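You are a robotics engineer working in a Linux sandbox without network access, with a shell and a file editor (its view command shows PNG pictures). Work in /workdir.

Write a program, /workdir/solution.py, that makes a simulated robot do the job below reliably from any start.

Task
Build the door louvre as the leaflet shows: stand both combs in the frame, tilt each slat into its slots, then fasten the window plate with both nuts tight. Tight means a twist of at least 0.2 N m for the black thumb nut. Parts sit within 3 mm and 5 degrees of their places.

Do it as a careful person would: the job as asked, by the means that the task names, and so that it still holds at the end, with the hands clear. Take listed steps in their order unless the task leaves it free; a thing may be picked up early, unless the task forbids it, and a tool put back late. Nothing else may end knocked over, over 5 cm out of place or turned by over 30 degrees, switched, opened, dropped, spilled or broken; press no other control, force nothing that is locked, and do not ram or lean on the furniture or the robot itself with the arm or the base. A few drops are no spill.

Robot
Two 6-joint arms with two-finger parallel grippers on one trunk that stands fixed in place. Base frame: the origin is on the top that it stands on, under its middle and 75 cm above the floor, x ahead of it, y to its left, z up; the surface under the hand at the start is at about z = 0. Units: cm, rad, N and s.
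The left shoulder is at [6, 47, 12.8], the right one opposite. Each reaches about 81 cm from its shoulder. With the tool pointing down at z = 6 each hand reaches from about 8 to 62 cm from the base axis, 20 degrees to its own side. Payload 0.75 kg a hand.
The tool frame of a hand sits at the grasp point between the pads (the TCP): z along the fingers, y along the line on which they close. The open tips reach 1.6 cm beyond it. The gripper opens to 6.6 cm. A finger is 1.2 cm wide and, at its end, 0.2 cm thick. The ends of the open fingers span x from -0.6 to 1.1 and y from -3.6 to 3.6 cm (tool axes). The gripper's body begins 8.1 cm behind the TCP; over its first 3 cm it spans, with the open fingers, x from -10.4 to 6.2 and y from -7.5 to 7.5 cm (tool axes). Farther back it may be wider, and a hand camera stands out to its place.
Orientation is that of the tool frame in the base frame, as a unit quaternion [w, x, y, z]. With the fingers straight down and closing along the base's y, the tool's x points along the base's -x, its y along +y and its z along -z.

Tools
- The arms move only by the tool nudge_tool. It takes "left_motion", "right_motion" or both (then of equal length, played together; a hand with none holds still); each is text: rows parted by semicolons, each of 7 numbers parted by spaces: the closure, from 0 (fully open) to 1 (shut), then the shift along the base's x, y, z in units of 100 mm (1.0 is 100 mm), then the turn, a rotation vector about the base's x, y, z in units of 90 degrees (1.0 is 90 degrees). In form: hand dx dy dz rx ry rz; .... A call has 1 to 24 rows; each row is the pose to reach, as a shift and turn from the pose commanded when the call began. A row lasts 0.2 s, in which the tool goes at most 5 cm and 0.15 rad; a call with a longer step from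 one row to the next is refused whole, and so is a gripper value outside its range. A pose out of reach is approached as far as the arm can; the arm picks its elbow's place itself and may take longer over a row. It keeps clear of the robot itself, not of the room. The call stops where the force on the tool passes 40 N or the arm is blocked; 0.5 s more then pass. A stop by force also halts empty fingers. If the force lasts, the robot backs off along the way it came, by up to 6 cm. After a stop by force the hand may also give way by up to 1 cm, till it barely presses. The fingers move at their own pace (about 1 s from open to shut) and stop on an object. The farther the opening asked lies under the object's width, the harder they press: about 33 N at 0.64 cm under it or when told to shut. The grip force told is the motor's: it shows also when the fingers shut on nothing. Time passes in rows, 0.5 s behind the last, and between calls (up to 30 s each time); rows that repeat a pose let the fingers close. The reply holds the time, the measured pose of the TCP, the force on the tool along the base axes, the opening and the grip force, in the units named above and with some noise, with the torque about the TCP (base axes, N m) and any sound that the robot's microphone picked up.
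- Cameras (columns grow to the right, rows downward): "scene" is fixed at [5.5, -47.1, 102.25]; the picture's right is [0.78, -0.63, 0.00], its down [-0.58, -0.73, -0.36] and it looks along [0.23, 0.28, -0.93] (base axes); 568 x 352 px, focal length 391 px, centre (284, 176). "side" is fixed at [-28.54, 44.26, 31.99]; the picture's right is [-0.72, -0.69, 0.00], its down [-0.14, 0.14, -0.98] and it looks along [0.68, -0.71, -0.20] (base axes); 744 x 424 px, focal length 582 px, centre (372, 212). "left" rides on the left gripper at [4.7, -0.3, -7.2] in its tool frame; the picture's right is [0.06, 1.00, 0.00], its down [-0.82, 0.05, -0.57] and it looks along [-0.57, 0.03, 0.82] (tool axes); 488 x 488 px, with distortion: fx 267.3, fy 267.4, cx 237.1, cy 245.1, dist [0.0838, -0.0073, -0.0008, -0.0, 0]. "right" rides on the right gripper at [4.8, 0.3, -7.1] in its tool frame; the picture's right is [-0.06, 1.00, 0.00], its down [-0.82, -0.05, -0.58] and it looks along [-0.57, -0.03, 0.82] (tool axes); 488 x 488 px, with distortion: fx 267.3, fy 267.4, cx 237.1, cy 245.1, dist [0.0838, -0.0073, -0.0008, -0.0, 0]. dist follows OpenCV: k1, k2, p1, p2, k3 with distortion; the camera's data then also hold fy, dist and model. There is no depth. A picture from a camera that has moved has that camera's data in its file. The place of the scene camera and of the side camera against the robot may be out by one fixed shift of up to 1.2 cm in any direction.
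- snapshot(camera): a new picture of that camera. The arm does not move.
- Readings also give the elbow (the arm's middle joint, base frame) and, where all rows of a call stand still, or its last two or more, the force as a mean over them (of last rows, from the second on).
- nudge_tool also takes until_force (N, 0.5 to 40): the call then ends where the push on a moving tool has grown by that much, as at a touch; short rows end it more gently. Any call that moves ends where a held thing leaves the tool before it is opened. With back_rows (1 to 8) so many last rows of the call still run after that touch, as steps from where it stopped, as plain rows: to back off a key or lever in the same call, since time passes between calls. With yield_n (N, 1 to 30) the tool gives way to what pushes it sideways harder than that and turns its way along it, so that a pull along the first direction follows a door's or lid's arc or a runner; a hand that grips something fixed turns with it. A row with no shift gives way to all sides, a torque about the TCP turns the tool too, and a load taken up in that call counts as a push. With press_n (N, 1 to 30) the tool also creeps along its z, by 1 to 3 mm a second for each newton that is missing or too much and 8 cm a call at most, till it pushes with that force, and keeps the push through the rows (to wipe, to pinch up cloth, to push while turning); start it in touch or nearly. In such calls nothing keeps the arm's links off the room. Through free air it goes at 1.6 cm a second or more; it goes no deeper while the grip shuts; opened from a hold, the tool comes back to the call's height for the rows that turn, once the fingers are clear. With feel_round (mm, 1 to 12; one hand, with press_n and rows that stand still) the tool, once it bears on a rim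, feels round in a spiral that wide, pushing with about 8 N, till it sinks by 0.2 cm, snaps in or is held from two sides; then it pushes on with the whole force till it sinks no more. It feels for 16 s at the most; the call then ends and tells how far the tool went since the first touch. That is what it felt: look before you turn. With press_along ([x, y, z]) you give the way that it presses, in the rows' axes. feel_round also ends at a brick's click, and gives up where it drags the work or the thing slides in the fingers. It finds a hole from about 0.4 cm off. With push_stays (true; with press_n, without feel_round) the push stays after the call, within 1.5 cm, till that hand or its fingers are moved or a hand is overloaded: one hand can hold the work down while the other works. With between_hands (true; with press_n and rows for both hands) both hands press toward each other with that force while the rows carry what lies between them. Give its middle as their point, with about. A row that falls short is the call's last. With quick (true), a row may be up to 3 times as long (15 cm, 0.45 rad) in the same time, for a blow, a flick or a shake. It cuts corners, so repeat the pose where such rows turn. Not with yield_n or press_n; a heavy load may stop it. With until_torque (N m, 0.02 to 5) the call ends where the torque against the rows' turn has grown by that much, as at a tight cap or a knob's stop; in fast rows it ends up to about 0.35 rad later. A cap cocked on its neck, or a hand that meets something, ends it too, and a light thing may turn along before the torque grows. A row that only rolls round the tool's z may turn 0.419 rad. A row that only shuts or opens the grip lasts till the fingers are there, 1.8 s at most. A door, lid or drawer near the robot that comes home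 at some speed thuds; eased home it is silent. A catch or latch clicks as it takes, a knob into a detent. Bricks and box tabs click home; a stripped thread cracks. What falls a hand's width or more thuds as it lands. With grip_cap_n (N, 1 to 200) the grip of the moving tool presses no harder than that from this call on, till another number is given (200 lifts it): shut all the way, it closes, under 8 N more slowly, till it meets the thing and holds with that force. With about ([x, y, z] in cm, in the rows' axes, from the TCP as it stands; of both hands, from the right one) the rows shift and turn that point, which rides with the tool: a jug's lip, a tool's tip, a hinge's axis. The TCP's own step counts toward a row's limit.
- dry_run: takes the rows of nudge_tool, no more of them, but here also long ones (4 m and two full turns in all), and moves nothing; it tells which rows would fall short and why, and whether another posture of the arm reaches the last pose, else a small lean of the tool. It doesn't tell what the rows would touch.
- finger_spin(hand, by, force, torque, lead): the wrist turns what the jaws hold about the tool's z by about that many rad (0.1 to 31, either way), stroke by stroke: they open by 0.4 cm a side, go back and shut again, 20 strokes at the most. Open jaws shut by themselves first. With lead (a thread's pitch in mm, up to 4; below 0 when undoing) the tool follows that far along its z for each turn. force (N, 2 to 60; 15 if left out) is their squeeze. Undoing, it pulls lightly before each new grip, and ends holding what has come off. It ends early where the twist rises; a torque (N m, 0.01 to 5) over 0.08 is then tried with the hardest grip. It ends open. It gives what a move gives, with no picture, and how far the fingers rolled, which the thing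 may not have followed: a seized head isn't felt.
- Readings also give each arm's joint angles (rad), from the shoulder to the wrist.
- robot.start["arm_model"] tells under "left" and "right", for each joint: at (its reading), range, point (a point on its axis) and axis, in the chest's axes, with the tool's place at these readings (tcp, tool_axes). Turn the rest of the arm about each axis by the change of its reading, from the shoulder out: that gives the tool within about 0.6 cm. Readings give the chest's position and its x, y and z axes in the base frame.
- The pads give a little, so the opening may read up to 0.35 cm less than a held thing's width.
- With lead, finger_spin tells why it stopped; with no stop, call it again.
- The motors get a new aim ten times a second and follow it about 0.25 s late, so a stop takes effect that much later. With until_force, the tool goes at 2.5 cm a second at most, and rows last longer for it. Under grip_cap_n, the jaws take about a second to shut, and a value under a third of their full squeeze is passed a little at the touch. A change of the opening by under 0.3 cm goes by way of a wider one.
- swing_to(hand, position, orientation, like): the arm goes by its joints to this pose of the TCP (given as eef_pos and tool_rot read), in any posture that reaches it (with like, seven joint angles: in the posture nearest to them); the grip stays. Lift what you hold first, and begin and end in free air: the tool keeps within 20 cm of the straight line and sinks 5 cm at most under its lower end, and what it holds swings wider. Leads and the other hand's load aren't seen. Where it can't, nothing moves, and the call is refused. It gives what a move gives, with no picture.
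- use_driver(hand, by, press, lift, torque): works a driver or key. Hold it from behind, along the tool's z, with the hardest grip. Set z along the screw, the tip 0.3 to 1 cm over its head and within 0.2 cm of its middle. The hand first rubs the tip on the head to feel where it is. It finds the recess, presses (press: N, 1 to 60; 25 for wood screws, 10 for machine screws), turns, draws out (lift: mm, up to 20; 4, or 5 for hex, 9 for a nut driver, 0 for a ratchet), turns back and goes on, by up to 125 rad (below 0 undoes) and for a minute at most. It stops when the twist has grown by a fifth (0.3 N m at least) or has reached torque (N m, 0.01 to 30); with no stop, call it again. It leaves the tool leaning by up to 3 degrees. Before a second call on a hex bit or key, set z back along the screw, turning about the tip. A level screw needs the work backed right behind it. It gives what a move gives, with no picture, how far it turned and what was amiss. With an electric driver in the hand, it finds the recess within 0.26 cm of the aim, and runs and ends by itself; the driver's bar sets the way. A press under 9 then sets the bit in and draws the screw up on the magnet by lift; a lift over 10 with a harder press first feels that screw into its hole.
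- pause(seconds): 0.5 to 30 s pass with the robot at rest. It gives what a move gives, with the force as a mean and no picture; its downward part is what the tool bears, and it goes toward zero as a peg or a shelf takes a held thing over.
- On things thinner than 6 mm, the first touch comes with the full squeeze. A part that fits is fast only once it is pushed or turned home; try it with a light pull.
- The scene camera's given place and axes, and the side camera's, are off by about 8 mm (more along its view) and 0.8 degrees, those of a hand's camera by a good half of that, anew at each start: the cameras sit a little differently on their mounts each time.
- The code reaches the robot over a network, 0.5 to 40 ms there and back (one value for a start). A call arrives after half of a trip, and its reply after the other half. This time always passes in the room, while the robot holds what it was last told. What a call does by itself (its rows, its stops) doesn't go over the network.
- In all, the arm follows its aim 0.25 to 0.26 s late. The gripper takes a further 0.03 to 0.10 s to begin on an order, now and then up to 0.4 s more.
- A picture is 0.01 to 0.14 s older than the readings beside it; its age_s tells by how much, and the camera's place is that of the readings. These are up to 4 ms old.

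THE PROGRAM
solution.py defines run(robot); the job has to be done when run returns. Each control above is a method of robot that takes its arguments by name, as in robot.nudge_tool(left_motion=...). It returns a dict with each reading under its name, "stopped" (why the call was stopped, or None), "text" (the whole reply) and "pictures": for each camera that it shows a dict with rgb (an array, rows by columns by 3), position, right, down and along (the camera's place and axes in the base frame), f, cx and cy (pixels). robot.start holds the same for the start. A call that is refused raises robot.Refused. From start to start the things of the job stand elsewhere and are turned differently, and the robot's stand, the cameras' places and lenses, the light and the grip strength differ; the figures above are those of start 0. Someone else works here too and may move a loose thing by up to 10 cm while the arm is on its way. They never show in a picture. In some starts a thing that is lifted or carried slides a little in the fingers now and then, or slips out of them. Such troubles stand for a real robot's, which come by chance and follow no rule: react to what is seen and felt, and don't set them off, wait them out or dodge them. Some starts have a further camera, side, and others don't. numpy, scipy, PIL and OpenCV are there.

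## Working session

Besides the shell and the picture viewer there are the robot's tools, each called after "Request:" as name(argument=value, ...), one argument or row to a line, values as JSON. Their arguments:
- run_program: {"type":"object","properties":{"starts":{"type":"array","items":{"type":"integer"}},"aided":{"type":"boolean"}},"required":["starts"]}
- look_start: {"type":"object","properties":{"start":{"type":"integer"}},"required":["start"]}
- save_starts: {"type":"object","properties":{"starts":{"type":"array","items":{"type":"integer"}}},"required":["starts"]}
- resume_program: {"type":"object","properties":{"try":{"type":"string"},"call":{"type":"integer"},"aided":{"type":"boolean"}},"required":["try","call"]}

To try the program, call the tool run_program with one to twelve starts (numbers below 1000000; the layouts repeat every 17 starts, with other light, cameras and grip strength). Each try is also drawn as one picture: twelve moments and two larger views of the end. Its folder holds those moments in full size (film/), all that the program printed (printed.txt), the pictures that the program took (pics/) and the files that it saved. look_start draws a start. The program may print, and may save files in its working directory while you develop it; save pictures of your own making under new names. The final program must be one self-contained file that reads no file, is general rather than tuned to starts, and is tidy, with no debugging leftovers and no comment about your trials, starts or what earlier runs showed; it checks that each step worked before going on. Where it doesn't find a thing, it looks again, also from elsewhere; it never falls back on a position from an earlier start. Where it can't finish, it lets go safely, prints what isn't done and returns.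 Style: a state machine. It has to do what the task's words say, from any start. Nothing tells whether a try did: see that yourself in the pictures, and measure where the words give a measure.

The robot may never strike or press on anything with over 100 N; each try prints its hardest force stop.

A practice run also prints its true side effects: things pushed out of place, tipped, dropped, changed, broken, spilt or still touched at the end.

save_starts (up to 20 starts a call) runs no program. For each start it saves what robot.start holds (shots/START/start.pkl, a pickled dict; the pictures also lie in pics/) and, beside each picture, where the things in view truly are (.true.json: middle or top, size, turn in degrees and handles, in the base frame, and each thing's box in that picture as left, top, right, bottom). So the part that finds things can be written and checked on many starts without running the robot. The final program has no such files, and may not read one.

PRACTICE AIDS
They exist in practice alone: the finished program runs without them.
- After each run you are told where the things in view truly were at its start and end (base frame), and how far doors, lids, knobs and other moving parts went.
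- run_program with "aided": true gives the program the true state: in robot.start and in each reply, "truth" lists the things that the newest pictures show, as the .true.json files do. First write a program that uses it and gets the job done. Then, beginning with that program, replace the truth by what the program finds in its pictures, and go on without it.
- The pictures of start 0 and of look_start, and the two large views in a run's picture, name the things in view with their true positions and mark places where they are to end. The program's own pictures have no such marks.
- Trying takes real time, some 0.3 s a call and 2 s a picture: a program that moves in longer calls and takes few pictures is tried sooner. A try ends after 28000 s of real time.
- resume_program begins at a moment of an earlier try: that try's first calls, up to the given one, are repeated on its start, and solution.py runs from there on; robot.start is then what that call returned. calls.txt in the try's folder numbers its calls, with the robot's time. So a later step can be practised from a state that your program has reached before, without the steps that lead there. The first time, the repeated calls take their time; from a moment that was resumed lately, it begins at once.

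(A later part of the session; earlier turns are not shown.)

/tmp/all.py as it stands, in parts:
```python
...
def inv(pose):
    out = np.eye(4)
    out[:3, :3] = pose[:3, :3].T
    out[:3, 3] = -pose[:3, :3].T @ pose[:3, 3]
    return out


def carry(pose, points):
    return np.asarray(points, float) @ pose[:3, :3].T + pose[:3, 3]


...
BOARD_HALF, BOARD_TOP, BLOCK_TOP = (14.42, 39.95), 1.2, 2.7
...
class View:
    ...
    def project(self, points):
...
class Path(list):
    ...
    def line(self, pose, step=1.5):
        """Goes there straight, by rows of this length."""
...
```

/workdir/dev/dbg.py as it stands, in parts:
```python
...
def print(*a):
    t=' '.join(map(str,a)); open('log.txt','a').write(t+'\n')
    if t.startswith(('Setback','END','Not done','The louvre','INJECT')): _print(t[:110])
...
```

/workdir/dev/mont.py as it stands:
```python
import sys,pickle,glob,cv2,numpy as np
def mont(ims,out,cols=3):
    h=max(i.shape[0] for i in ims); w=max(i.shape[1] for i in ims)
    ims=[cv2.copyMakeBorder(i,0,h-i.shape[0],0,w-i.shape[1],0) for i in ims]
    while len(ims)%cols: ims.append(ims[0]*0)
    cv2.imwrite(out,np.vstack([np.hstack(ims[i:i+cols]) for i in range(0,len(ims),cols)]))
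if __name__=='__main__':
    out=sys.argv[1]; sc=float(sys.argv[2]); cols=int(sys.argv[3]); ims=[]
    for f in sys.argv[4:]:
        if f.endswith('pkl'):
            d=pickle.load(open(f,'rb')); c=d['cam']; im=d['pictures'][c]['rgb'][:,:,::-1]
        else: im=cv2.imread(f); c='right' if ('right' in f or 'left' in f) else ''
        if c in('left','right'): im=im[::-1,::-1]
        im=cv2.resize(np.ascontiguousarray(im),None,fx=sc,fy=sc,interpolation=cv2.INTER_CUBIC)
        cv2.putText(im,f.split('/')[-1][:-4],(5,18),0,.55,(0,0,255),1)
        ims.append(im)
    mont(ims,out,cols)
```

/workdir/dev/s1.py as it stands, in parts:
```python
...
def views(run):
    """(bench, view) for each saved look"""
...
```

```bash
cd /workdir; cut -c1-200 runs/023_start76/log.txt | grep -v "meas\|frame  " | head -60
```

```text
== recover call 102 t 0 real 0 steps left 1
 103 164.4 grip  l [-0.01 -0.01 -0.02  0.   -0.   -0.  ] F [0.6 0.  0.5] w 5.39
 104 165.7 push  l [-0.07 -0.17  0.27 -0.44  0.    0.25] F [ 2.8 -1.9  0. ] w 5.39
 105 166.6 grip  r [ 0.05  0.    0.01 -0.23 -0.1  -0.25] F [ 1.  1. -2.] w 0.61
 106 167.9 push  r [ 0.12 -0.14  0.87  1.19 -0.73 -0.4 ] F [ 1.4  1.4 -1.7] w 0.61
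== search call 106 t 168 real 3 steps left 1
 109 173.5 move  r [ 0.11 -0.25  0.08 -0.04  0.24  0.17] F [-1.9 -2.7 -1.1] w 6.58
 109 173.5 move  l [ 0.12 -0.15 -0.02 -0.05 -0.27 -0.17] F [ 0.2  0.4 -1.5] w 6.58
 110       look  r 0.81 1023 [-0.08  0.03  0.05 -0.07  0.17  0.01]
           find    1 2s ['0.35 [21.2 -2.7  1.1] y90 p0 r28'] TRUE louvre slat [21.1, -2.6, 1.0] y-1.0 t151
 111 177.4 move  r [-0.26  0.16  0.17  0.17 -0.08  0.28] F [-1.5 -4.2 -0.9] w 6.58
 111 177.4 move  l [-0.01 -0.13 -0.05 -0.08  0.08  0.06] F [ 2.3 -2.4  0.9] w 6.58
 112       look  r 0.86 725 [ 0.02  0.03 -0.   -0.06  0.03  0.08]
           find    2 5s ['0.74 [21.2 -2.6  1. ] y90 p0 r28'] TRUE louvre slat [21.1, -2.6, 1.0] y-1.0 t151
== pick call 112 t 177 real 22 steps left 1
 113 185.7 move  l [-0.05 -0.21 -0.06  0.09 -0.17 -0.22] F [-0.3  4.4 -0.5] w 6.58
 113 185.7 move  r [-0.06 -0.03 -0.32  0.08 -0.03  0.21] F [1.1 1.2 0.8] w 6.58
 114       look  l 0.90 1079 [-0.07 -0.07  0.06 -0.21 -0.08 -0.08]
           find    3 6s ['1.03 [21.2 -2.6  0.9] y90 p0 r27'] TRUE louvre slat [21.1, -2.6, 1.0] y-1.0 t151
 115 193.8 push  l [-0.07  0.24  0.63  0.23  0.16  0.27] F [-3.8  3.8  7.7] w 4.87
           grasp   left 3.6 [21.2 -2.6  0.9] y90 p0 r27 tip [21.43 -5.63  0.45] z [ 0.46  0.01 -0.89]
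 116 194.7 grip  l [-0.05 -0.04 -0.32 -0.02 -0.24 -0.26] F [-3.5  0.2  9. ] w 3.48
 117 196.0 move  l [ 0.03  0.31 -0.39  0.56  0.15  0.14] F [-0.2  0.5 -2.3] w 3.48
== carry_on call 117 t 196 real 41 steps left 1
== hand_over call 117 t 196 real 41 steps left 1
 119 202.4 move  l [ 0.11  0.11  0.23  0.11 -0.1   0.25] F [ 1.2 -2.8 -2.3] w 3.48
 119 202.4 move  r [ 0.07 -0.02 -0.07 -0.1   0.25 -0.55] F [-0.9 -1.2 -1.4] w 1.97
 120       look  l 0.85 749 [ 0.07 -0.01  0.07 -0.1   0.19 -0.21]
 121       look  r 0.75 1198 [-0.08  0.08  0.03  0.23  0.06 -0.02]
 122 205.1 move  r [-0.02  0.11  0.14  0.2  -0.12 -0.16] F [0.3 0.9 0.3] w 1.97
 123 206.2 grip  r [ 0.03  0.09 -0.03  0.35 -0.07  0.04] F [-0.9  1.8  2.2] w 0.09
 124 207.3 grip  l [-0.09 -0.    0.07 -0.13 -0.26 -0.24] F [ 1.5 -2.3 -1.6] w 5.19
 125 208.7 move  l [ 0.3   0.28 -0.1  -0.   -0.07  0.04] F [ 2.2 -2.7 -0.8] w 6.58
== gauge call 125 t 209 real 63 steps left 1
 126       look  l 0.88 1294 [ 0.04  0.03  0.03 -0.11  0.13 -0.15]
== slot call 126 t 209 real 65 steps left 1
 127 213.5 move  r [-0.22  0.04 -0.13 -0.11  0.65 -0.19] F [ 4.1  6.3 -1.4] w 0.09
 127 213.5 move  l [ 0.21 -0.14  0.23 -0.39 -0.31 -0.03] F [ 0.3 -1.5 -0.9] w 6.58
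 128       look  r 0.85 953 [ 0.13 -0.08  0.06 -0.21 -0.2  -0.17]
 129 215.1 move  r [0.1  0.08 0.02 0.15 0.16 0.1 ] F [ 2.8  6.3 -0.7] w 0.09
 130 216.6 push  r [-0.01  0.02 -0.04  0.31  0.18  0.01] F [2.7 5.1 0.1] w 0.09
== slide_home call 130 t 217 real 77 steps left 1
 131 217.9 push  r [-0.02  0.05  0.18  0.16  0.08  0.08] F [ 2.4  5.1 -0.6] w 0.09
 132 218.8 grip  r [ 0.1  -0.19  0.23  0.05 -0.16 -0.42] F [ 1.9  2.8 -1. ] w 0.78
 133 220.4 push  r [-0.04 -0.11  0.46  0.17 -0.18 -0.02] F [-3.1 -4.9  0.4] w 0.75
== check call 133 t 220 real 84 steps left 1
 134 222.4 move  r [ 0.13 -0.11  0.2  -0.13 -0.29 -0.13] F [2.4 3.2 0.6] w 6.61
 134 222.4 move  l [-0.12  0.25 -0.25  1.    0.38 -0.5 ] F [-1.5  1.7 -1. ] w 6.58
 135       look  r 0.76 912 [ 0.06  0.03 -0.06  0.26 -0.04 -0.04]
   TRUTH louvre slat [ 0.1  -0.02 -0.06] -90.0 50   seen [-0.04 -0.02 -0.04  1.18 -0.21 -0.4 ]
== done call 135 t 222 real 87 steps left 1
== choose call 135 t 222 real 87 steps left 0
== finish call 135 t 222 real 87 steps left 0
 136 225.8 move  l [ 0.01 -0.24  0.26 -0.4  -0.19  0.08] F [ 1.4 -2.2  0.3] w 6.58
 136 225.8 move  r [-0.02 -0.04  0.03  0.25  0.   -0.1 ] F [ 1.8 -0.7  0.2] w 6.61
The louvre is built and both nuts are tight.
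END 136 225.8 89.35979843139648
```

Request:
resume_program(
  try="022_start75",
  call=70,
  aided=true,
)

```text
start 75: the program ran to its end; ended at 213 s after 56 calls; force stops 0; side effects: none; picture: runs/024_start75/film.png
truly, at the start (base frame, cm): comb plate middle [25.0, -24.5, 2.9], turned -90.0 degrees; comb plate middle [36.2, -59.0, 2.9], turned 0.0 degrees; louvre slat middle [43.6, -6.5, 2.8], turned -90.0 degrees; louvre slat middle [29.8, -6.5, 2.8], turned -90.0 degrees; louvre slat middle [43.6, -0.3, 2.8], turned -90.0 degrees; louvre slat middle [29.8, -0.3, 2.8], turned -90.0 degrees; louvre slat middle [43.6, 5.9, 2.8], turned -90.0 degrees; louvre slat middle [29.8, 5.9, 2.8], turned -90.0 degrees; louvre slat middle [43.6, 12.1, 2.8], turned -90.0 degrees; louvre slat middle [29.8, 12.1, 2.8], turned -90.0 degrees; louvre slat middle [31.2, -24.5, 2.8], turned 0.0 degrees; small window plate middle [36.2, -47.3, 2.8], turned 0.0 degrees; black thumb nut middle [17.9, -9.2, 0.8], turned -99.0 degrees; black thumb nut middle [31.2, -34.5, 2.0], turned -90.0 degrees; louvre frame middle [42.4, -24.5, 4.3], turned -90.0 degrees; green kitting board middle [36.2, -24.5, 1.4], turned -90.0 degrees
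truly, at the end (base frame, cm): comb plate middle [47.2, -24.5, 3.8], turned -90.0 degrees; comb plate middle [37.7, -24.5, 3.8], turned -90.0 degrees; louvre slat middle [43.6, -6.5, 2.8], turned -90.0 degrees; louvre slat middle [29.8, -6.5, 2.8], turned -90.0 degrees; louvre slat middle [43.6, -0.3, 2.8], turned -90.0 degrees; louvre slat middle [29.8, -0.3, 2.8], turned -90.0 degrees; louvre slat middle [43.6, 5.9, 2.8], turned -90.0 degrees; louvre slat middle [29.8, 5.9, 2.8], turned -90.0 degrees; louvre slat middle [43.6, 12.1, 2.8], turned -90.0 degrees; louvre slat middle [29.8, 12.1, 2.8], turned -90.0 degrees; louvre slat middle [31.2, -24.5, 2.8], turned 0.0 degrees; small window plate middle [36.2, -47.3, 2.8], turned 0.0 degrees; black thumb nut middle [17.9, -9.2, 0.8], turned -99.0 degrees; black thumb nut middle [31.2, -34.5, 2.0], turned -90.0 degrees; green kitting board middle [36.2, -24.5, 1.4], turned -90.0 degrees; louvre frame middle [42.4, -24.5, 4.3], turned -90.0 degrees
Setback in gauge: the part sits askew in the pinch
Setback in stand: the comb caught on the frame
The louvre is built and both nuts are tight.
END 126 213.2 161.79224133491516
```

Request:
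resume_program(
  try="022_start74",
  call=172,
  aided=true,
)

```text
start 74: the program ran to its end; ended at 331 s after 26 calls; force stops 0; side effects: none; picture: runs/025_start74/film.png
truly, at the start (base frame, cm): comb plate middle [25.0, -24.5, 2.9], turned -90.0 degrees; comb plate middle [36.2, -59.0, 2.9], turned 0.0 degrees; louvre slat middle [43.6, -6.5, 2.8], turned -90.0 degrees; louvre slat middle [29.8, -6.5, 2.8], turned -90.0 degrees; louvre slat middle [43.6, -0.3, 2.8], turned -90.0 degrees; louvre slat middle [29.8, -0.3, 2.8], turned -90.0 degrees; louvre slat middle [43.6, 5.9, 2.8], turned -90.0 degrees; louvre slat middle [29.8, 5.9, 2.8], turned -90.0 degrees; louvre slat middle [43.6, 12.1, 2.8], turned -90.0 degrees; louvre slat middle [29.8, 12.1, 2.8], turned -90.0 degrees; louvre slat middle [31.2, -24.5, 2.8], turned 0.0 degrees; small window plate middle [36.2, -47.3, 2.8], turned 0.0 degrees; black thumb nut middle [14.9, -24.3, 0.8], turned 153.0 degrees; black thumb nut middle [17.2, -34.9, 0.8], turned -26.0 degrees; louvre frame middle [42.4, -24.5, 4.3], turned -90.0 degrees; green kitting board middle [36.2, -24.5, 1.4], turned -90.0 degrees
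truly, at the end (base frame, cm): comb plate middle [47.2, -24.4, 3.8], turned -90.0 degrees; comb plate middle [37.6, -24.4, 3.8], turned -90.0 degrees; louvre slat middle [42.5, -16.2, 4.4], turned -90.0 degrees; louvre slat middle [42.5, -20.5, 4.4], turned -90.0 degrees; louvre slat middle [43.6, -0.3, 2.8], turned -90.0 degrees; louvre slat middle [29.8, -0.3, 2.8], turned -90.0 degrees; louvre slat middle [43.6, 5.9, 2.8], turned -90.0 degrees; louvre slat middle [29.8, 5.9, 2.8], turned -90.0 degrees; louvre slat middle [43.6, 12.1, 2.8], turned -90.0 degrees; louvre slat middle [29.8, 12.1, 2.8], turned -90.0 degrees; louvre slat middle [42.5, -18.4, 4.4], turned -90.0 degrees; small window plate middle [36.2, -47.3, 2.8], turned 0.0 degrees; black thumb nut middle [14.9, -24.3, 0.8], turned 153.0 degrees; black thumb nut middle [17.2, -34.9, 0.8], turned -26.0 degrees; green kitting board middle [36.2, -24.5, 1.4], turned -90.0 degrees; louvre frame middle [42.4, -24.5, 4.3], turned -90.0 degrees
The louvre is built and both nuts are tight.
END 198 331.2 68.96720743179321
```

```bash
cd /workdir; for r in 024_start75 025_start74; do grep "==\|find\|grasp\|Setb\|push" runs/$r/log.txt | cut -c1-170 | head -32; done
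```

```text
== recover call 70 t 0 real 0 steps left 1
  72 108.0 push  r [ 0.53  0.22  1.    0.66 -1.14 -0.12] F [-0.1 -0.7 -1.6] w 0.6
== search call 72 t 108 real 2 steps left 1
           find    1 4s [] TRUE 
           find    1 4s ['0.16 [ 36.2 -22.2   3.7] y103 p0 r89'] TRUE comb plate [36.1, -22.2, 3.8] y-77.0 t90
           find    2 7s ['0.24 [ 36.2 -22.2   3.8] y103 p0 r89'] TRUE comb plate [36.1, -22.2, 3.8] y-77.0 t90
== pick call 80 t 125 real 31 steps left 1
           find    3 6s ['0.29 [ 36.2 -22.2   3.8] y103 p0 r89'] TRUE comb plate [36.1, -22.2, 3.8] y-77.0 t90
  83 144.4 push  r [-0.1   0.02  0.19  0.17  0.2  -0.34] F [ 0.2 -0.3  1. ] w 1.62
           grasp   right 0.3 [ 36.2 -22.2   3.8] y103 p0 r89 tip [ 36.16 -22.23   5.04] z [ 0.  0. -1.]
== carry_on call 85 t 147 real 55 steps left 1
== show call 85 t 147 real 55 steps left 1
== gauge call 86 t 152 real 62 steps left 1
Setback in gauge: the part sits askew in the pinch
== relay call 87 t 152 real 64 steps left 1
== hand_over call 94 t 162 real 79 steps left 1
== gauge call 101 t 170 real 92 steps left 1
== stand call 102 t 170 real 93 steps left 1
 108 182.2 push  r [ 0.17 -0.04  0.35  0.07 -0.33  0.35] F [2.9 2.  0.8] w 0.25
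 110 184.1 push  r [ 0.05  0.14 -0.07  0.13 -0.04  0.31] F [0.1 0.5 0.3] w 0.25
Setback in stand: the comb caught on the frame
== recover call 110 t 184 real 118 steps left 1
== carry_on call 110 t 184 real 118 steps left 1
== show call 110 t 184 real 118 steps left 1
== gauge call 111 t 188 real 124 steps left 1
== stand call 112 t 188 real 125 steps left 1
 119 202.0 push  r [ 0.06 -0.11 -0.09 -0.14  0.04 -0.02] F [-0.5 -0.1  0.3] w 0.25
== slide_home call 120 t 202 real 148 steps left 1
 121 204.4 push  r [ 0.04 -0.15  0.08 -0.26 -0.06 -0.07] F [ 0.  -1.   2.5] w 0.25
 123 206.9 push  r [ 0.2   0.04 -0.   -0.03 -0.35 -0.09] F [ 0.  -1.1 -1.7] w 0.88
== check call 123 t 207 real 154 steps left 1
== done call 125 t 210 real 160 steps left 1
== recover call 172 t 0 real 0 steps left 1
 174 283.2 push  r [ 0.02  0.63  0.84  1.55 -0.73  0.4 ] F [-0.4  0.9 -1.6] w 0.6
== search call 174 t 283 real 2 steps left 1
           find    1 2s ['0.20 [ 28.2 -11.4   2.9] y178 p0 r86'] TRUE louvre slat [28.4, -11.5, 3.0] y179.0 t90
           find    2 4s ['0.22 [ 28.1 -11.4   3.2] y178 p1 r86'] TRUE louvre slat [28.4, -11.5, 3.0] y179.0 t90
== pick call 180 t 292 real 19 steps left 1
           find    3 5s ['0.37 [ 28.3 -11.4   3.1] y178 p1 r85'] TRUE louvre slat [28.4, -11.5, 3.0] y179.0 t90
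 183 306.1 push  r [ 0.12 -0.22 -0.1  -0.18 -0.21 -0.14] F [-1.  -0.2  0.7] w 1.48
           grasp   right 0.2 [ 28.3 -11.4   3.1] y178 p1 r85 tip [ 27.24 -11.29   3.86] z [ 0.03 -0.08 -1.  ]
== carry_on call 185 t 308 real 38 steps left 1
== show call 185 t 308 real 38 steps left 1
== gauge call 186 t 313 real 43 steps left 1
== slot call 187 t 313 real 45 steps left 1
 192 322.2 push  r [-0.1   0.01 -0.   -0.07  0.24  0.08] F [2.3 4.7 0.3] w 0.1
== slide_home call 192 t 322 real 56 steps left 1
 193 323.7 push  r [ 0.06 -0.04 -0.02 -0.11  0.04 -0.12] F [ 2.2  3.8 -0.8] w 0.1
 195 326.2 push  r [ 0.07  0.01  0.33  0.33 -0.05  0.13] F [-2.9 -4.5 -0.6] w 0.81
== check call 195 t 326 real 63 steps left 1
== done call 197 t 328 real 67 steps left 1
== choose call 197 t 328 real 67 steps left 0
== finish call 197 t 328 real 67 steps left 0
```

Request:
resume_program(
  try="022_start71",
  call=226,
  aided=true,
)

```text
start 71: the program ran to its end; ended at 551 s after 80 calls; force stops 0; side effects: none; picture: runs/026_start71/film.png
truly, at the start (base frame, cm): comb plate middle [25.0, -24.5, 2.9], turned -90.0 degrees; comb plate middle [36.2, -59.0, 2.9], turned 0.0 degrees; louvre slat middle [43.6, -6.5, 2.8], turned -90.0 degrees; louvre slat middle [29.8, -6.5, 2.8], turned -90.0 degrees; louvre slat middle [43.6, -0.3, 2.8], turned -90.0 degrees; louvre slat middle [29.8, -0.3, 2.8], turned -90.0 degrees; louvre slat middle [43.6, 5.9, 2.8], turned -90.0 degrees; louvre slat middle [29.8, 5.9, 2.8], turned -90.0 degrees; louvre slat middle [43.6, 12.1, 2.8], turned -90.0 degrees; louvre slat middle [29.8, 12.1, 2.8], turned -90.0 degrees; louvre slat middle [31.2, -24.5, 2.8], turned 0.0 degrees; small window plate middle [36.2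, -47.3, 2.8], turned 0.0 degrees; black thumb nut middle [16.8, -16.3, 0.8], turned -49.0 degrees; black thumb nut middle [30.3, -14.7, 2.0], turned 68.0 degrees; louvre frame middle [42.4, -24.5, 4.3], turned -90.0 degrees; green kitting board middle [36.2, -24.5, 1.4], turned -90.0 degrees
truly, at the end (base frame, cm): comb plate middle [47.2, -24.5, 3.8], turned -90.0 degrees; comb plate middle [37.7, -24.5, 3.8], turned -90.0 degrees; louvre slat middle [42.5, -16.2, 4.4], turned 90.0 degrees; louvre slat middle [42.5, -20.5, 4.4], turned -90.0 degrees; louvre slat middle [42.5, -22.7, 4.4], turned 90.0 degrees; louvre slat middle [42.5, -24.8, 4.4], turned -90.0 degrees; louvre slat middle [43.6, 5.9, 2.8], turned -90.0 degrees; louvre slat middle [29.8, 5.9, 2.8], turned -90.0 degrees; louvre slat middle [43.6, 12.1, 2.8], turned -90.0 degrees; louvre slat middle [29.8, 12.1, 2.8], turned -90.0 degrees; louvre slat middle [42.4, -18.4, 4.4], turned 90.0 degrees; small window plate middle [36.2, -47.3, 2.8], turned 0.0 degrees; black thumb nut middle [16.8, -16.3, 0.8], turned -49.0 degrees; black thumb nut middle [30.3, -14.7, 2.0], turned 68.0 degrees; green kitting board middle [36.2, -24.5, 1.4], turned -90.0 degrees; louvre frame middle [42.4, -24.5, 4.3], turned -90.0 degrees
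Setback in pick: the fingers did not close on the part
Setback in pick: the fingers did not close on the part
Setback in pick: no hand can take the part as it lies
Setback in hand_over: a move was stopped
The louvre is built and both nuts are tight.
END 306 551.3 284.2515082359314
```

Request:
resume_program(
  try="022_start77",
  call=190,
  aided=true,
)

```text
start 77: the program ran to its end; ended at 417 s after 25 calls; force stops 0; side effects: none; picture: runs/027_start77/film.png
truly, at the start (base frame, cm): comb plate middle [25.0, -24.5, 2.9], turned -90.0 degrees; comb plate middle [36.2, -59.0, 2.9], turned 0.0 degrees; louvre slat middle [43.6, -6.5, 2.8], turned -90.0 degrees; louvre slat middle [29.8, -6.5, 2.8], turned -90.0 degrees; louvre slat middle [43.6, -0.3, 2.8], turned -90.0 degrees; louvre slat middle [29.8, -0.3, 2.8], turned -90.0 degrees; louvre slat middle [43.6, 5.9, 2.8], turned -90.0 degrees; louvre slat middle [29.8, 5.9, 2.8], turned -90.0 degrees; louvre slat middle [43.6, 12.1, 2.8], turned -90.0 degrees; louvre slat middle [29.8, 12.1, 2.8], turned -90.0 degrees; louvre slat middle [31.2, -24.5, 2.8], turned 0.0 degrees; small window plate middle [36.2, -47.3, 2.8], turned 0.0 degrees; black thumb nut middle [19.3, -39.7, 0.8], turned 124.0 degrees; black thumb nut middle [18.9, -21.5, 0.8], turned -104.0 degrees; steel window plate middle [41.0, 53.0, 0.9], turned 0.0 degrees; steel window plate middle [41.0, 53.0, 0.8], turned 0.0 degrees
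truly, at the end (base frame, cm): comb plate middle [47.2, -24.5, 3.8], turned -90.0 degrees; comb plate middle [37.7, -24.5, 3.8], turned -90.0 degrees; louvre slat middle [42.5, -16.2, 4.4], turned -90.0 degrees; louvre slat middle [29.8, -6.5, 2.8], turned -90.0 degrees; louvre slat middle [43.6, -0.3, 2.8], turned -90.0 degrees; louvre slat middle [29.8, -0.3, 2.8], turned -90.0 degrees; louvre slat middle [43.6, 5.9, 2.8], turned -90.0 degrees; louvre slat middle [29.8, 5.9, 2.8], turned -90.0 degrees; louvre slat middle [43.6, 12.1, 2.8], turned -90.0 degrees; louvre slat middle [29.8, 12.1, 2.8], turned -90.0 degrees; louvre slat middle [42.5, -18.4, 4.4], turned 90.0 degrees; small window plate middle [36.2, -47.3, 2.8], turned 0.0 degrees; black thumb nut middle [19.3, -39.7, 0.8], turned 124.0 degrees; black thumb nut middle [18.9, -21.5, 0.8], turned -104.0 degrees; green kitting board middle [36.2, -24.5, 1.4], turned -90.0 degrees; louvre frame middle [42.4, -24.5, 4.3], turned -90.0 degrees
The louvre is built and both nuts are tight.
END 215 417.3 69.96727752685547
```

```bash
cd /workdir; for r in 026_start71 027_start77; do grep "==\|find\|grasp\|Setb\|push" runs/$r/log.txt | cut -c1-170 | head -32; done
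```

```text
== recover call 226 t 0 real 0 steps left 1
 228 362.2 push  l [ 0.68 -0.02  2.16 -2.49 -1.29  0.34] F [-0.4 -0.6 -1.5] w 0.61
== search call 228 t 362 real 2 steps left 1
           find    1 3s ['0.37 [26.1 -2.2  2.2] y157 p0 r21'] TRUE louvre slat [26.0, -2.2, 2.1] y-112.0 t27
           find    2 6s ['0.80 [26.  -2.2  2.3] y157 p0 r24'] TRUE louvre slat [26.0, -2.2, 2.1] y-112.0 t27
== pick call 234 t 371 real 20 steps left 1
           find    3 7s ['1.24 [26.  -2.2  2.2] y158 p0 r24'] TRUE louvre slat [26.0, -2.2, 2.1] y-112.0 t27
 237 387.2 push  r [ 0.29  0.07  0.43  0.19 -0.06 -0.42] F [-2.6 -5.   5.8] w 4.87
           grasp   right 3.6 [26.  -2.2  2.2] y158 p0 r24 tip [25.19 -1.62  1.76] z [ 0.16  0.39 -0.91]
Setback in pick: the fingers did not close on the part
== recover call 238 t 389 real 44 steps left 1
 240 391.7 push  r [ 0.15 -0.01 -0.04 -0.13 -0.09 -0.03] F [ 1.2  3.5 -0.4] w 0.61
== search call 240 t 392 real 51 steps left 1
           find    1 3s ['0.37 [25.9 -2.2  2.5] y155 p1 r24'] TRUE louvre slat [26.0, -2.2, 2.1] y-114.0 t26
           find    2 7s ['0.80 [26.  -2.2  2.1] y155 p0 r21'] TRUE louvre slat [26.0, -2.2, 2.1] y-114.0 t26
== pick call 244 t 398 real 68 steps left 1
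           find    3 8s ['1.15 [26.  -2.2  2.1] y155 p0 r22'] TRUE louvre slat [26.0, -2.2, 2.1] y-114.0 t26
 247 420.0 push  r [-0.05  0.09  0.46  0.14 -0.03  0.08] F [-2.4 -5.5  5.7] w 4.9
           grasp   right 3.6 [26.  -2.2  2.1] y155 p0 r22 tip [27.03 -2.45  1.64] z [ 0.16  0.34 -0.92]
Setback in pick: the fingers did not close on the part
== recover call 248 t 421 real 97 steps left 1
 250 423.6 push  r [ 0.04  0.08 -0.12  0.13  0.07  0.14] F [ 2.3  3.  -0.4] w 0.61
== search call 250 t 424 real 99 steps left 1
           find    1 3s ['0.29 [25.2 -2.4  1.9] y159 p2 r1'] TRUE louvre slat [25.6, -2.5, 1.3] y-109.0 t0
           find    2 6s ['0.74 [25.6 -2.5  1.3] y160 p0 r0'] TRUE louvre slat [25.6, -2.5, 1.3] y-109.0 t0
== pick call 254 t 433 real 118 steps left 1
Setback in pick: no hand can take the part as it lies
== drag call 254 t 433 real 118 steps left 1
 257 446.8 push  r [-0.11  0.37  0.36  0.77 -0.38  0.19] F [0.9 4.4 1.6] w 0.0
 258 448.1 push  r [-0.01 -0.07 -0.03 -0.22  0.22  0.01] F [ 0.5  0.3 -3.1] w 0.0
== search call 258 t 448 real 135 steps left 1
           find    1 3s ['0.32 [24.8 -3.1  1.6] y164 p13 r1'] TRUE louvre slat [25.1, -3.1, 1.3] y-101.0 t0
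== recover call 190 t 0 real 0 steps left 1
 192 371.9 push  r [ 0.57  0.21  0.94  1.43 -0.79 -0.09] F [ 0.2  0.2 -1.4] w 0.61
== search call 192 t 372 real 2 steps left 1
           find    1 2s ['0.14 [ 25.5 -11.8   3.4] y0 p7 r80'] TRUE louvre slat [25.4, -11.7, 3.0] y-177.0 t90
           find    2 4s ['0.18 [ 21.2 -17.3   2. ] y90 p0 r78'] TRUE louvre slat [25.4, -11.7, 3.0] y-177.0 t90
== pick call 198 t 380 real 17 steps left 1
           find    3 4s ['0.29 [ 21.2 -19.    1.9] y89 p2 r73'] TRUE louvre slat [25.4, -11.7, 3.0] y-177.0 t90
 201 392.8 push  r [ 0.02 -0.08  0.07  0.04 -0.14  0.19] F [-0.9  0.4  2.4] w 1.5
           grasp   right 0.2 [ 25.4 -11.7   3.4] y0 p6 r83 tip [ 24.36 -11.72   4.09] z [ 0.12 -0.   -0.99]
== carry_on call 203 t 395 real 34 steps left 1
== show call 203 t 395 real 34 steps left 1
== gauge call 204 t 400 real 40 steps left 1
== slot call 205 t 400 real 44 steps left 1
 209 407.8 push  r [-0.01 -0.1  -0.08 -0.12  0.08 -0.01] F [ 3.1  6.5 -0.5] w 0.06
== slide_home call 209 t 408 real 56 steps left 1
 210 409.2 push  r [ 0.02 -0.05 -0.02 -0.12 -0.04 -0.06] F [ 4.7  5.1 -0.7] w 0.06
 212 412.2 push  r [ 0.03  0.05  0.34  0.44 -0.23  0.31] F [-4.1 -5.4 -0.7] w 0.77
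== check call 212 t 412 real 64 steps left 1
== done call 214 t 414 real 67 steps left 1
== choose call 214 t 414 real 67 steps left 0
== finish call 214 t 414 real 67 steps left 0
```

```bash
cd /workdir; grep -A200 "== drag" runs/026_start71/log.txt | grep -v "meas\|frame  \|look " | cut -c1-190 | head -70; cd dev; python3 - <<'EOF'
import cv2,glob
from mont import mont
fs=['/workdir/runs/026_start71/d%03d.jpg'%n for n in (234,254)]+sorted(glob.glob('/workdir/runs/026_start71/d26*.jpg'))[:2]+sorted(glob.glob('/workdir/runs/027_start77/d*.jpg'))[:4]
mont([cv2.resize(cv2.imread(f),(480,480),interpolation=cv2.INTER_AREA) for f in fs],'/workdir/v/a.png',4)
EOF
```

```text
== drag call 254 t 433 real 118 steps left 1
 255 440.3 move  r [-0.09  0.14 -0.15 -0.24  0.4   0.09] F [2.2 4.2 0.1] w 6.55
 255 440.3 move  l [-0.03  0.1   0.08  0.01 -0.16 -0.23] F [ 1.9 -2.3  0.1] w 6.61
 256 441.8 grip  r [ 0.05 -0.09 -0.01 -0.11 -0.23 -0.  ] F [1.8 4.  0.3] w 0.0
 257 446.8 push  r [-0.11  0.37  0.36  0.77 -0.38  0.19] F [0.9 4.4 1.6] w 0.0
 258 448.1 push  r [-0.01 -0.07 -0.03 -0.22  0.22  0.01] F [ 0.5  0.3 -3.1] w 0.0
== search call 258 t 448 real 135 steps left 1
 259 449.6 move  r [-0.02  0.01 -0.25  0.13 -0.06  0.05] F [-0.2  0.8 -1.7] w 6.55
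 259 449.6 move  l [-0.07  0.08 -0.22  0.29  0.43  0.1 ] F [-1.5  2.4 -0.7] w 6.61
           find    1 3s ['0.32 [24.8 -3.1  1.6] y164 p13 r1'] TRUE louvre slat [25.1, -3.1, 1.3] y-101.0 t0
 261 454.0 move  r [-0.13 -0.01  0.51  0.27 -0.16  0.13] F [-2.2 -5.4 -0.2] w 6.55
 261 454.0 move  l [ 0.03 -0.1   0.13 -0.1  -0.39  0.11] F [ 0.9 -1.7  0.4] w 6.61
           find    2 7s ['0.81 [25.2 -3.1  1.3] y169 p0 r0'] TRUE louvre slat [25.1, -3.1, 1.3] y-101.0 t0
== pick call 262 t 454 real 151 steps left 1
 264 467.6 move  l [ 0.2   0.08  0.1  -0.18  0.16  0.4 ] F [-0.2  4.   0. ] w 6.61
 264 467.6 move  r [-0.04 -0.14 -0.21 -0.19  0.41  0.09] F [1.4 1.4 0.5] w 6.55
           find    3 7s ['1.21 [25.2 -3.1  1.3] y169 p0 r0'] TRUE louvre slat [25.1, -3.1, 1.3] y-101.0 t0
 266 476.6 push  l [-0.07 -0.03  0.25 -0.08 -0.13 -0.38] F [-0.2 -0.1  8.3] w 4.9
           grasp   left 3.6 [25.2 -3.1  1.3] y169 p0 r0 tip [22.24 -2.52  0.8 ] z [ 0.  0. -1.]
 267 477.8 grip  l [-0.01  0.01 -0.   -0.   -0.   -0.11] F [0.2 0.7 6.1] w 3.48
 268 479.1 move  l [-0.01  0.12 -0.18  0.21 -0.08 -0.12] F [ 0.5 -0.2 -1.6] w 3.19
== carry_on call 268 t 479 real 181 steps left 1
== hand_over call 268 t 479 real 181 steps left 1
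 269 480.2 move  l [ -7.47  10.78  -6.56  11.78 123.48 122.69] F [ 0.5  3.9 -0.4] w 0.0
 269 480.2 move  r [  3.2  -17.94  -4.41   0.05  14.96  -0.02] F [-0.9 -0.1  1.2] w 6.55
Setback in hand_over: a move was stopped
== recover call 269 t 480 real 183 steps left 1
 270 481.1 grip  l [ 0.01 -0.01  0.02  0.08 -0.46 -0.12] F [-0.5  1.4  0.4] w 0.61
 271 482.5 push  l [ 0.28 -0.54  1.51 -1.94 -1.1  -0.48] F [-0.5 -0.6 -1.7] w 0.61
== search call 271 t 482 real 185 steps left 1
 275 490.4 move  r [-0.07  0.19  0.03  0.43  0.04  0.29] F [-1.  -3.4 -1.4] w 6.61
 275 490.4 move  l [ 0.11 -0.11  0.17 -0.09 -0.49 -0.35] F [ 2.  -2.1  1.5] w 6.55
           find    1 2s ['0.47 [23.8 -2.9  1.3] y168 p0 r0'] TRUE louvre slat [23.7, -2.8, 1.3] y-101.0 t0
 277 494.4 move  r [-0.03 -0.06 -0.17 -0.45  0.46  0.03] F [ 0.5  3.1 -0.2] w 6.61
 277 494.4 move  l [-0.02  0.07 -0.17  0.17  0.43  0.1 ] F [-2.1  2.8 -1.3] w 6.55
           find    2 5s ['0.94 [23.8 -2.8  1.3] y168 p0 r0'] TRUE louvre slat [23.7, -2.8, 1.3] y-101.0 t0
== pick call 278 t 494 real 206 steps left 1
 280 506.5 move  l [-0.03 -0.04  0.14 -0.31 -0.36  0.32] F [-1.   3.5 -0.8] w 6.55
 280 506.5 move  r [ 0.36 -0.06 -0.11 -0.07 -0.16 -0.02] F [2.  2.1 0.4] w 6.61
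           find    3 7s ['1.30 [23.8 -2.8  1.3] y168 p0 r0'] TRUE louvre slat [23.7, -2.8, 1.3] y-101.0 t0
 282 515.3 push  l [-0.01  0.01  0.23 -0.04  0.   -0.29] F [-0.2  0.   8.4] w 4.87
           grasp   left 3.6 [23.8 -2.8  1.3] y168 p0 r0 tip [20.81 -2.26  0.8 ] z [ 0.  0. -1.]
 283 516.2 grip  l [ 0.2  -0.1   0.01 -0.48 -0.19  0.24] F [-0.8  0.3  5.1] w 3.48
 284 517.5 move  l [-0.12  0.11 -0.21  0.24  0.37 -0.23] F [-0.4 -0.2 -1.1] w 3.48
== carry_on call 284 t 518 real 235 steps left 1
== hand_over call 284 t 518 real 235 steps left 1
 286 524.7 move  l [ 0.09  0.03  0.09 -0.32  0.04  0.13] F [ 0.7 -3.  -1.3] w 3.48
 286 524.7 move  r [-0.35 -0.12 -0.01 -0.33  0.39 -0.2 ] F [-0.6 -2.9 -0.8] w 2.06
 289 527.4 move  r [-0.14 -0.01  0.03 -0.06  0.26  0.24] F [-0.4  1.   0.9] w 2.06
 290 528.6 grip  r [ 0.07  0.01 -0.24  0.06 -0.01 -0.45] F [-0.2 -0.2  0.4] w 0.09
 291 529.5 grip  l [ 0.04  0.01 -0.01 -0.01  0.08  0.08] F [ 0.6 -0.1 -0.2] w 1.71
 292 531.4 move  l [-0.24 -0.28 -0.78  0.36 -0.19 -0.63] F [ 2.2 -2.7 -2.1] w 6.61
== gauge call 292 t 531 real 255 steps left 1
== slot call 293 t 531 real 257 steps left 1
 295 537.2 move  r [-0.03 -0.07 -0.08 -0.12 -0.19 -0.33] F [ 2.2  3.2 -0.5] w 0.09
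 295 537.2 move  l [-0.32 -0.02 -0.26 -0.29  0.31  0.11] F [ 0.7  0.1 -1.6] w 6.61
 297 538.9 move  r [ 0.04  0.15  0.14  0.52 -0.16  0.06] F [2.2 2.3 0.3] w 0.09
 298 540.0 move  r [ 0.11  0.01  0.21  0.29 -0.16 -0.21] F [1.2 3.1 0.7] w 0.09
 299 541.1 move  r [ 0.06 -0.01  0.17  0.11  0.09  0.16] F [1.9 3.2 0.4] w 0.09
 300 542.6 push  r [ 0.07 -0.11 -0.02  0.03 -0.   -0.07] F [1.6 3.5 0.5] w 0.09
== slide_home call 300 t 543 real 272 steps left 1
 301 544.0 push  r [-0.03  0.05 -0.03  0.14 -0.11 -0.02] F [1.5 3.6 0.1] w 0.09
 302 544.9 grip  r [-0.   -0.09  0.03 -0.2  -0.05 -0.14] F [ 0.9  0.2 -1. ] w 0.78
 303 546.4 push  r [ 0.01 -0.11 -0.07 -0.05  0.08  0.22] F [-2.4 -1.9  0. ] w 0.78
== check call 303 t 546 real 279 steps left 1
 304 548.5 move  r [ 0.1  -0.05 -0.12 -0.16  0.04  0.09] F [2.6 0.9 1. ] w 6.58
 304 548.5 move  l [ 0.07 -0.02 -0.2  -0.06 -0.15  0.22] F [-2.4  2.1 -0.4] w 6.61
   TRUTH louvre slat [ 0.1   0.08 -0.06] -90.0 130   seen [ 0.    0.04  0.04  1.02 -0.25 -0.18]
== done call 305 t 548 real 282 steps left 1
== choose call 305 t 548 real 282 steps left 0
```

View /workdir/v/a.png

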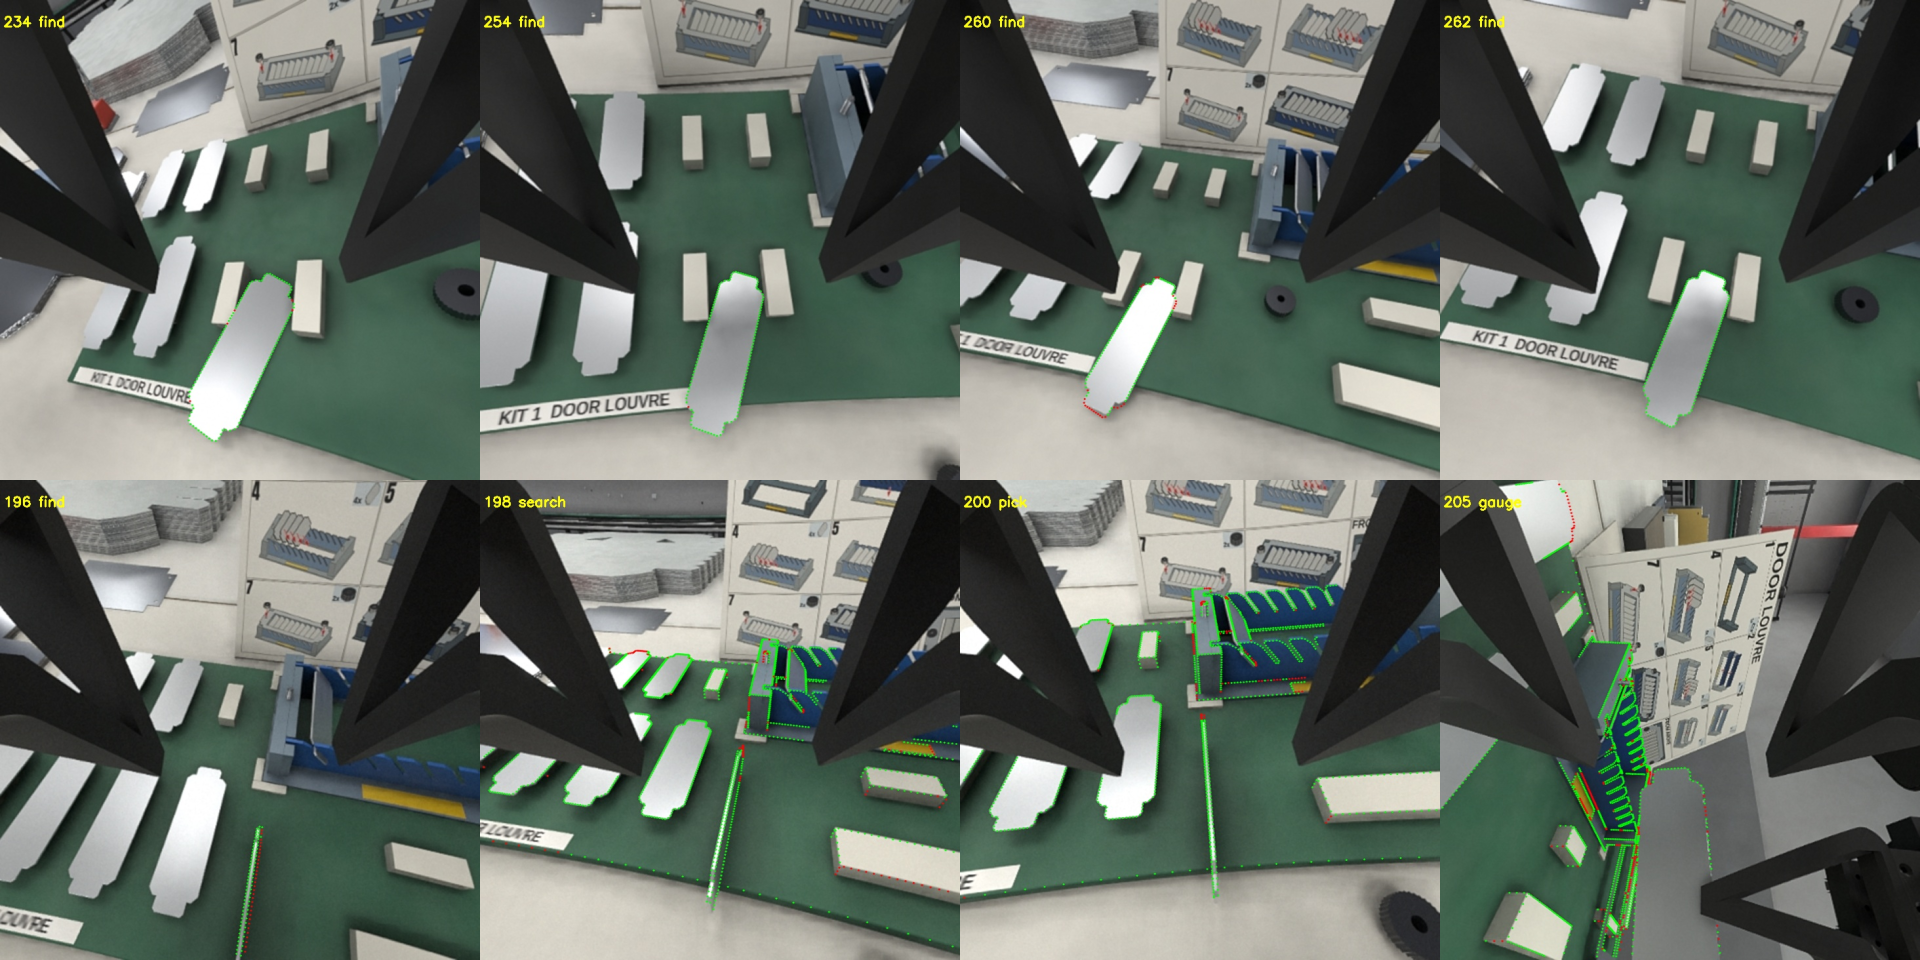

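```bash
cd /workdir/dev; cat > q16.py <<'EOF'
from s1 import *
ims=[]
for run,n in (('026_start71','v254r'),('021_start60','v007l'),('021_start62','v007l'),('021_start65','v007l')):
    try: V=dict(views(run)); k=n if n in V else sorted(V)[6]; b,v=V[k]()
    except Exception as e: print(e); continue
    X,Y=np.meshgrid(np.arange(-17,-7,.04),np.arange(15,43,.04)); P=carry(inv(v.camera)@b.board.pose,np.stack([X,Y,0*X+BOARD_TOP],-1)); px=v.project(P).astype(np.float32)
    im=cv2.remap(v.rgb[:,:,::-1].copy(),px[...,0],px[...,1],cv2.INTER_LINEAR).astype(np.uint8)
    for y in range(15,43): cv2.line(im,(0,int((y-15)/.04)),(8 if y%5 else 20,int((y-15)/.04)),(0,0,255))
    for x in range(-17,-7): cv2.line(im,(int((x+17)/.04),0),(int((x+17)/.04),8 if x%5 else 20),(0,0,255))
    ims.append(im)
cv2.imwrite('/workdir/v/a.png',np.hstack(ims))
EOF
ls ../runs | grep 021 | tr '\n' ' '; python3 q16.py
```

```text
021_start51 021_start52 021_start54 021_start55 021_start57 021_start60 021_start61 021_start62 021_start63 021_start65 021_start66 021_start67 
```

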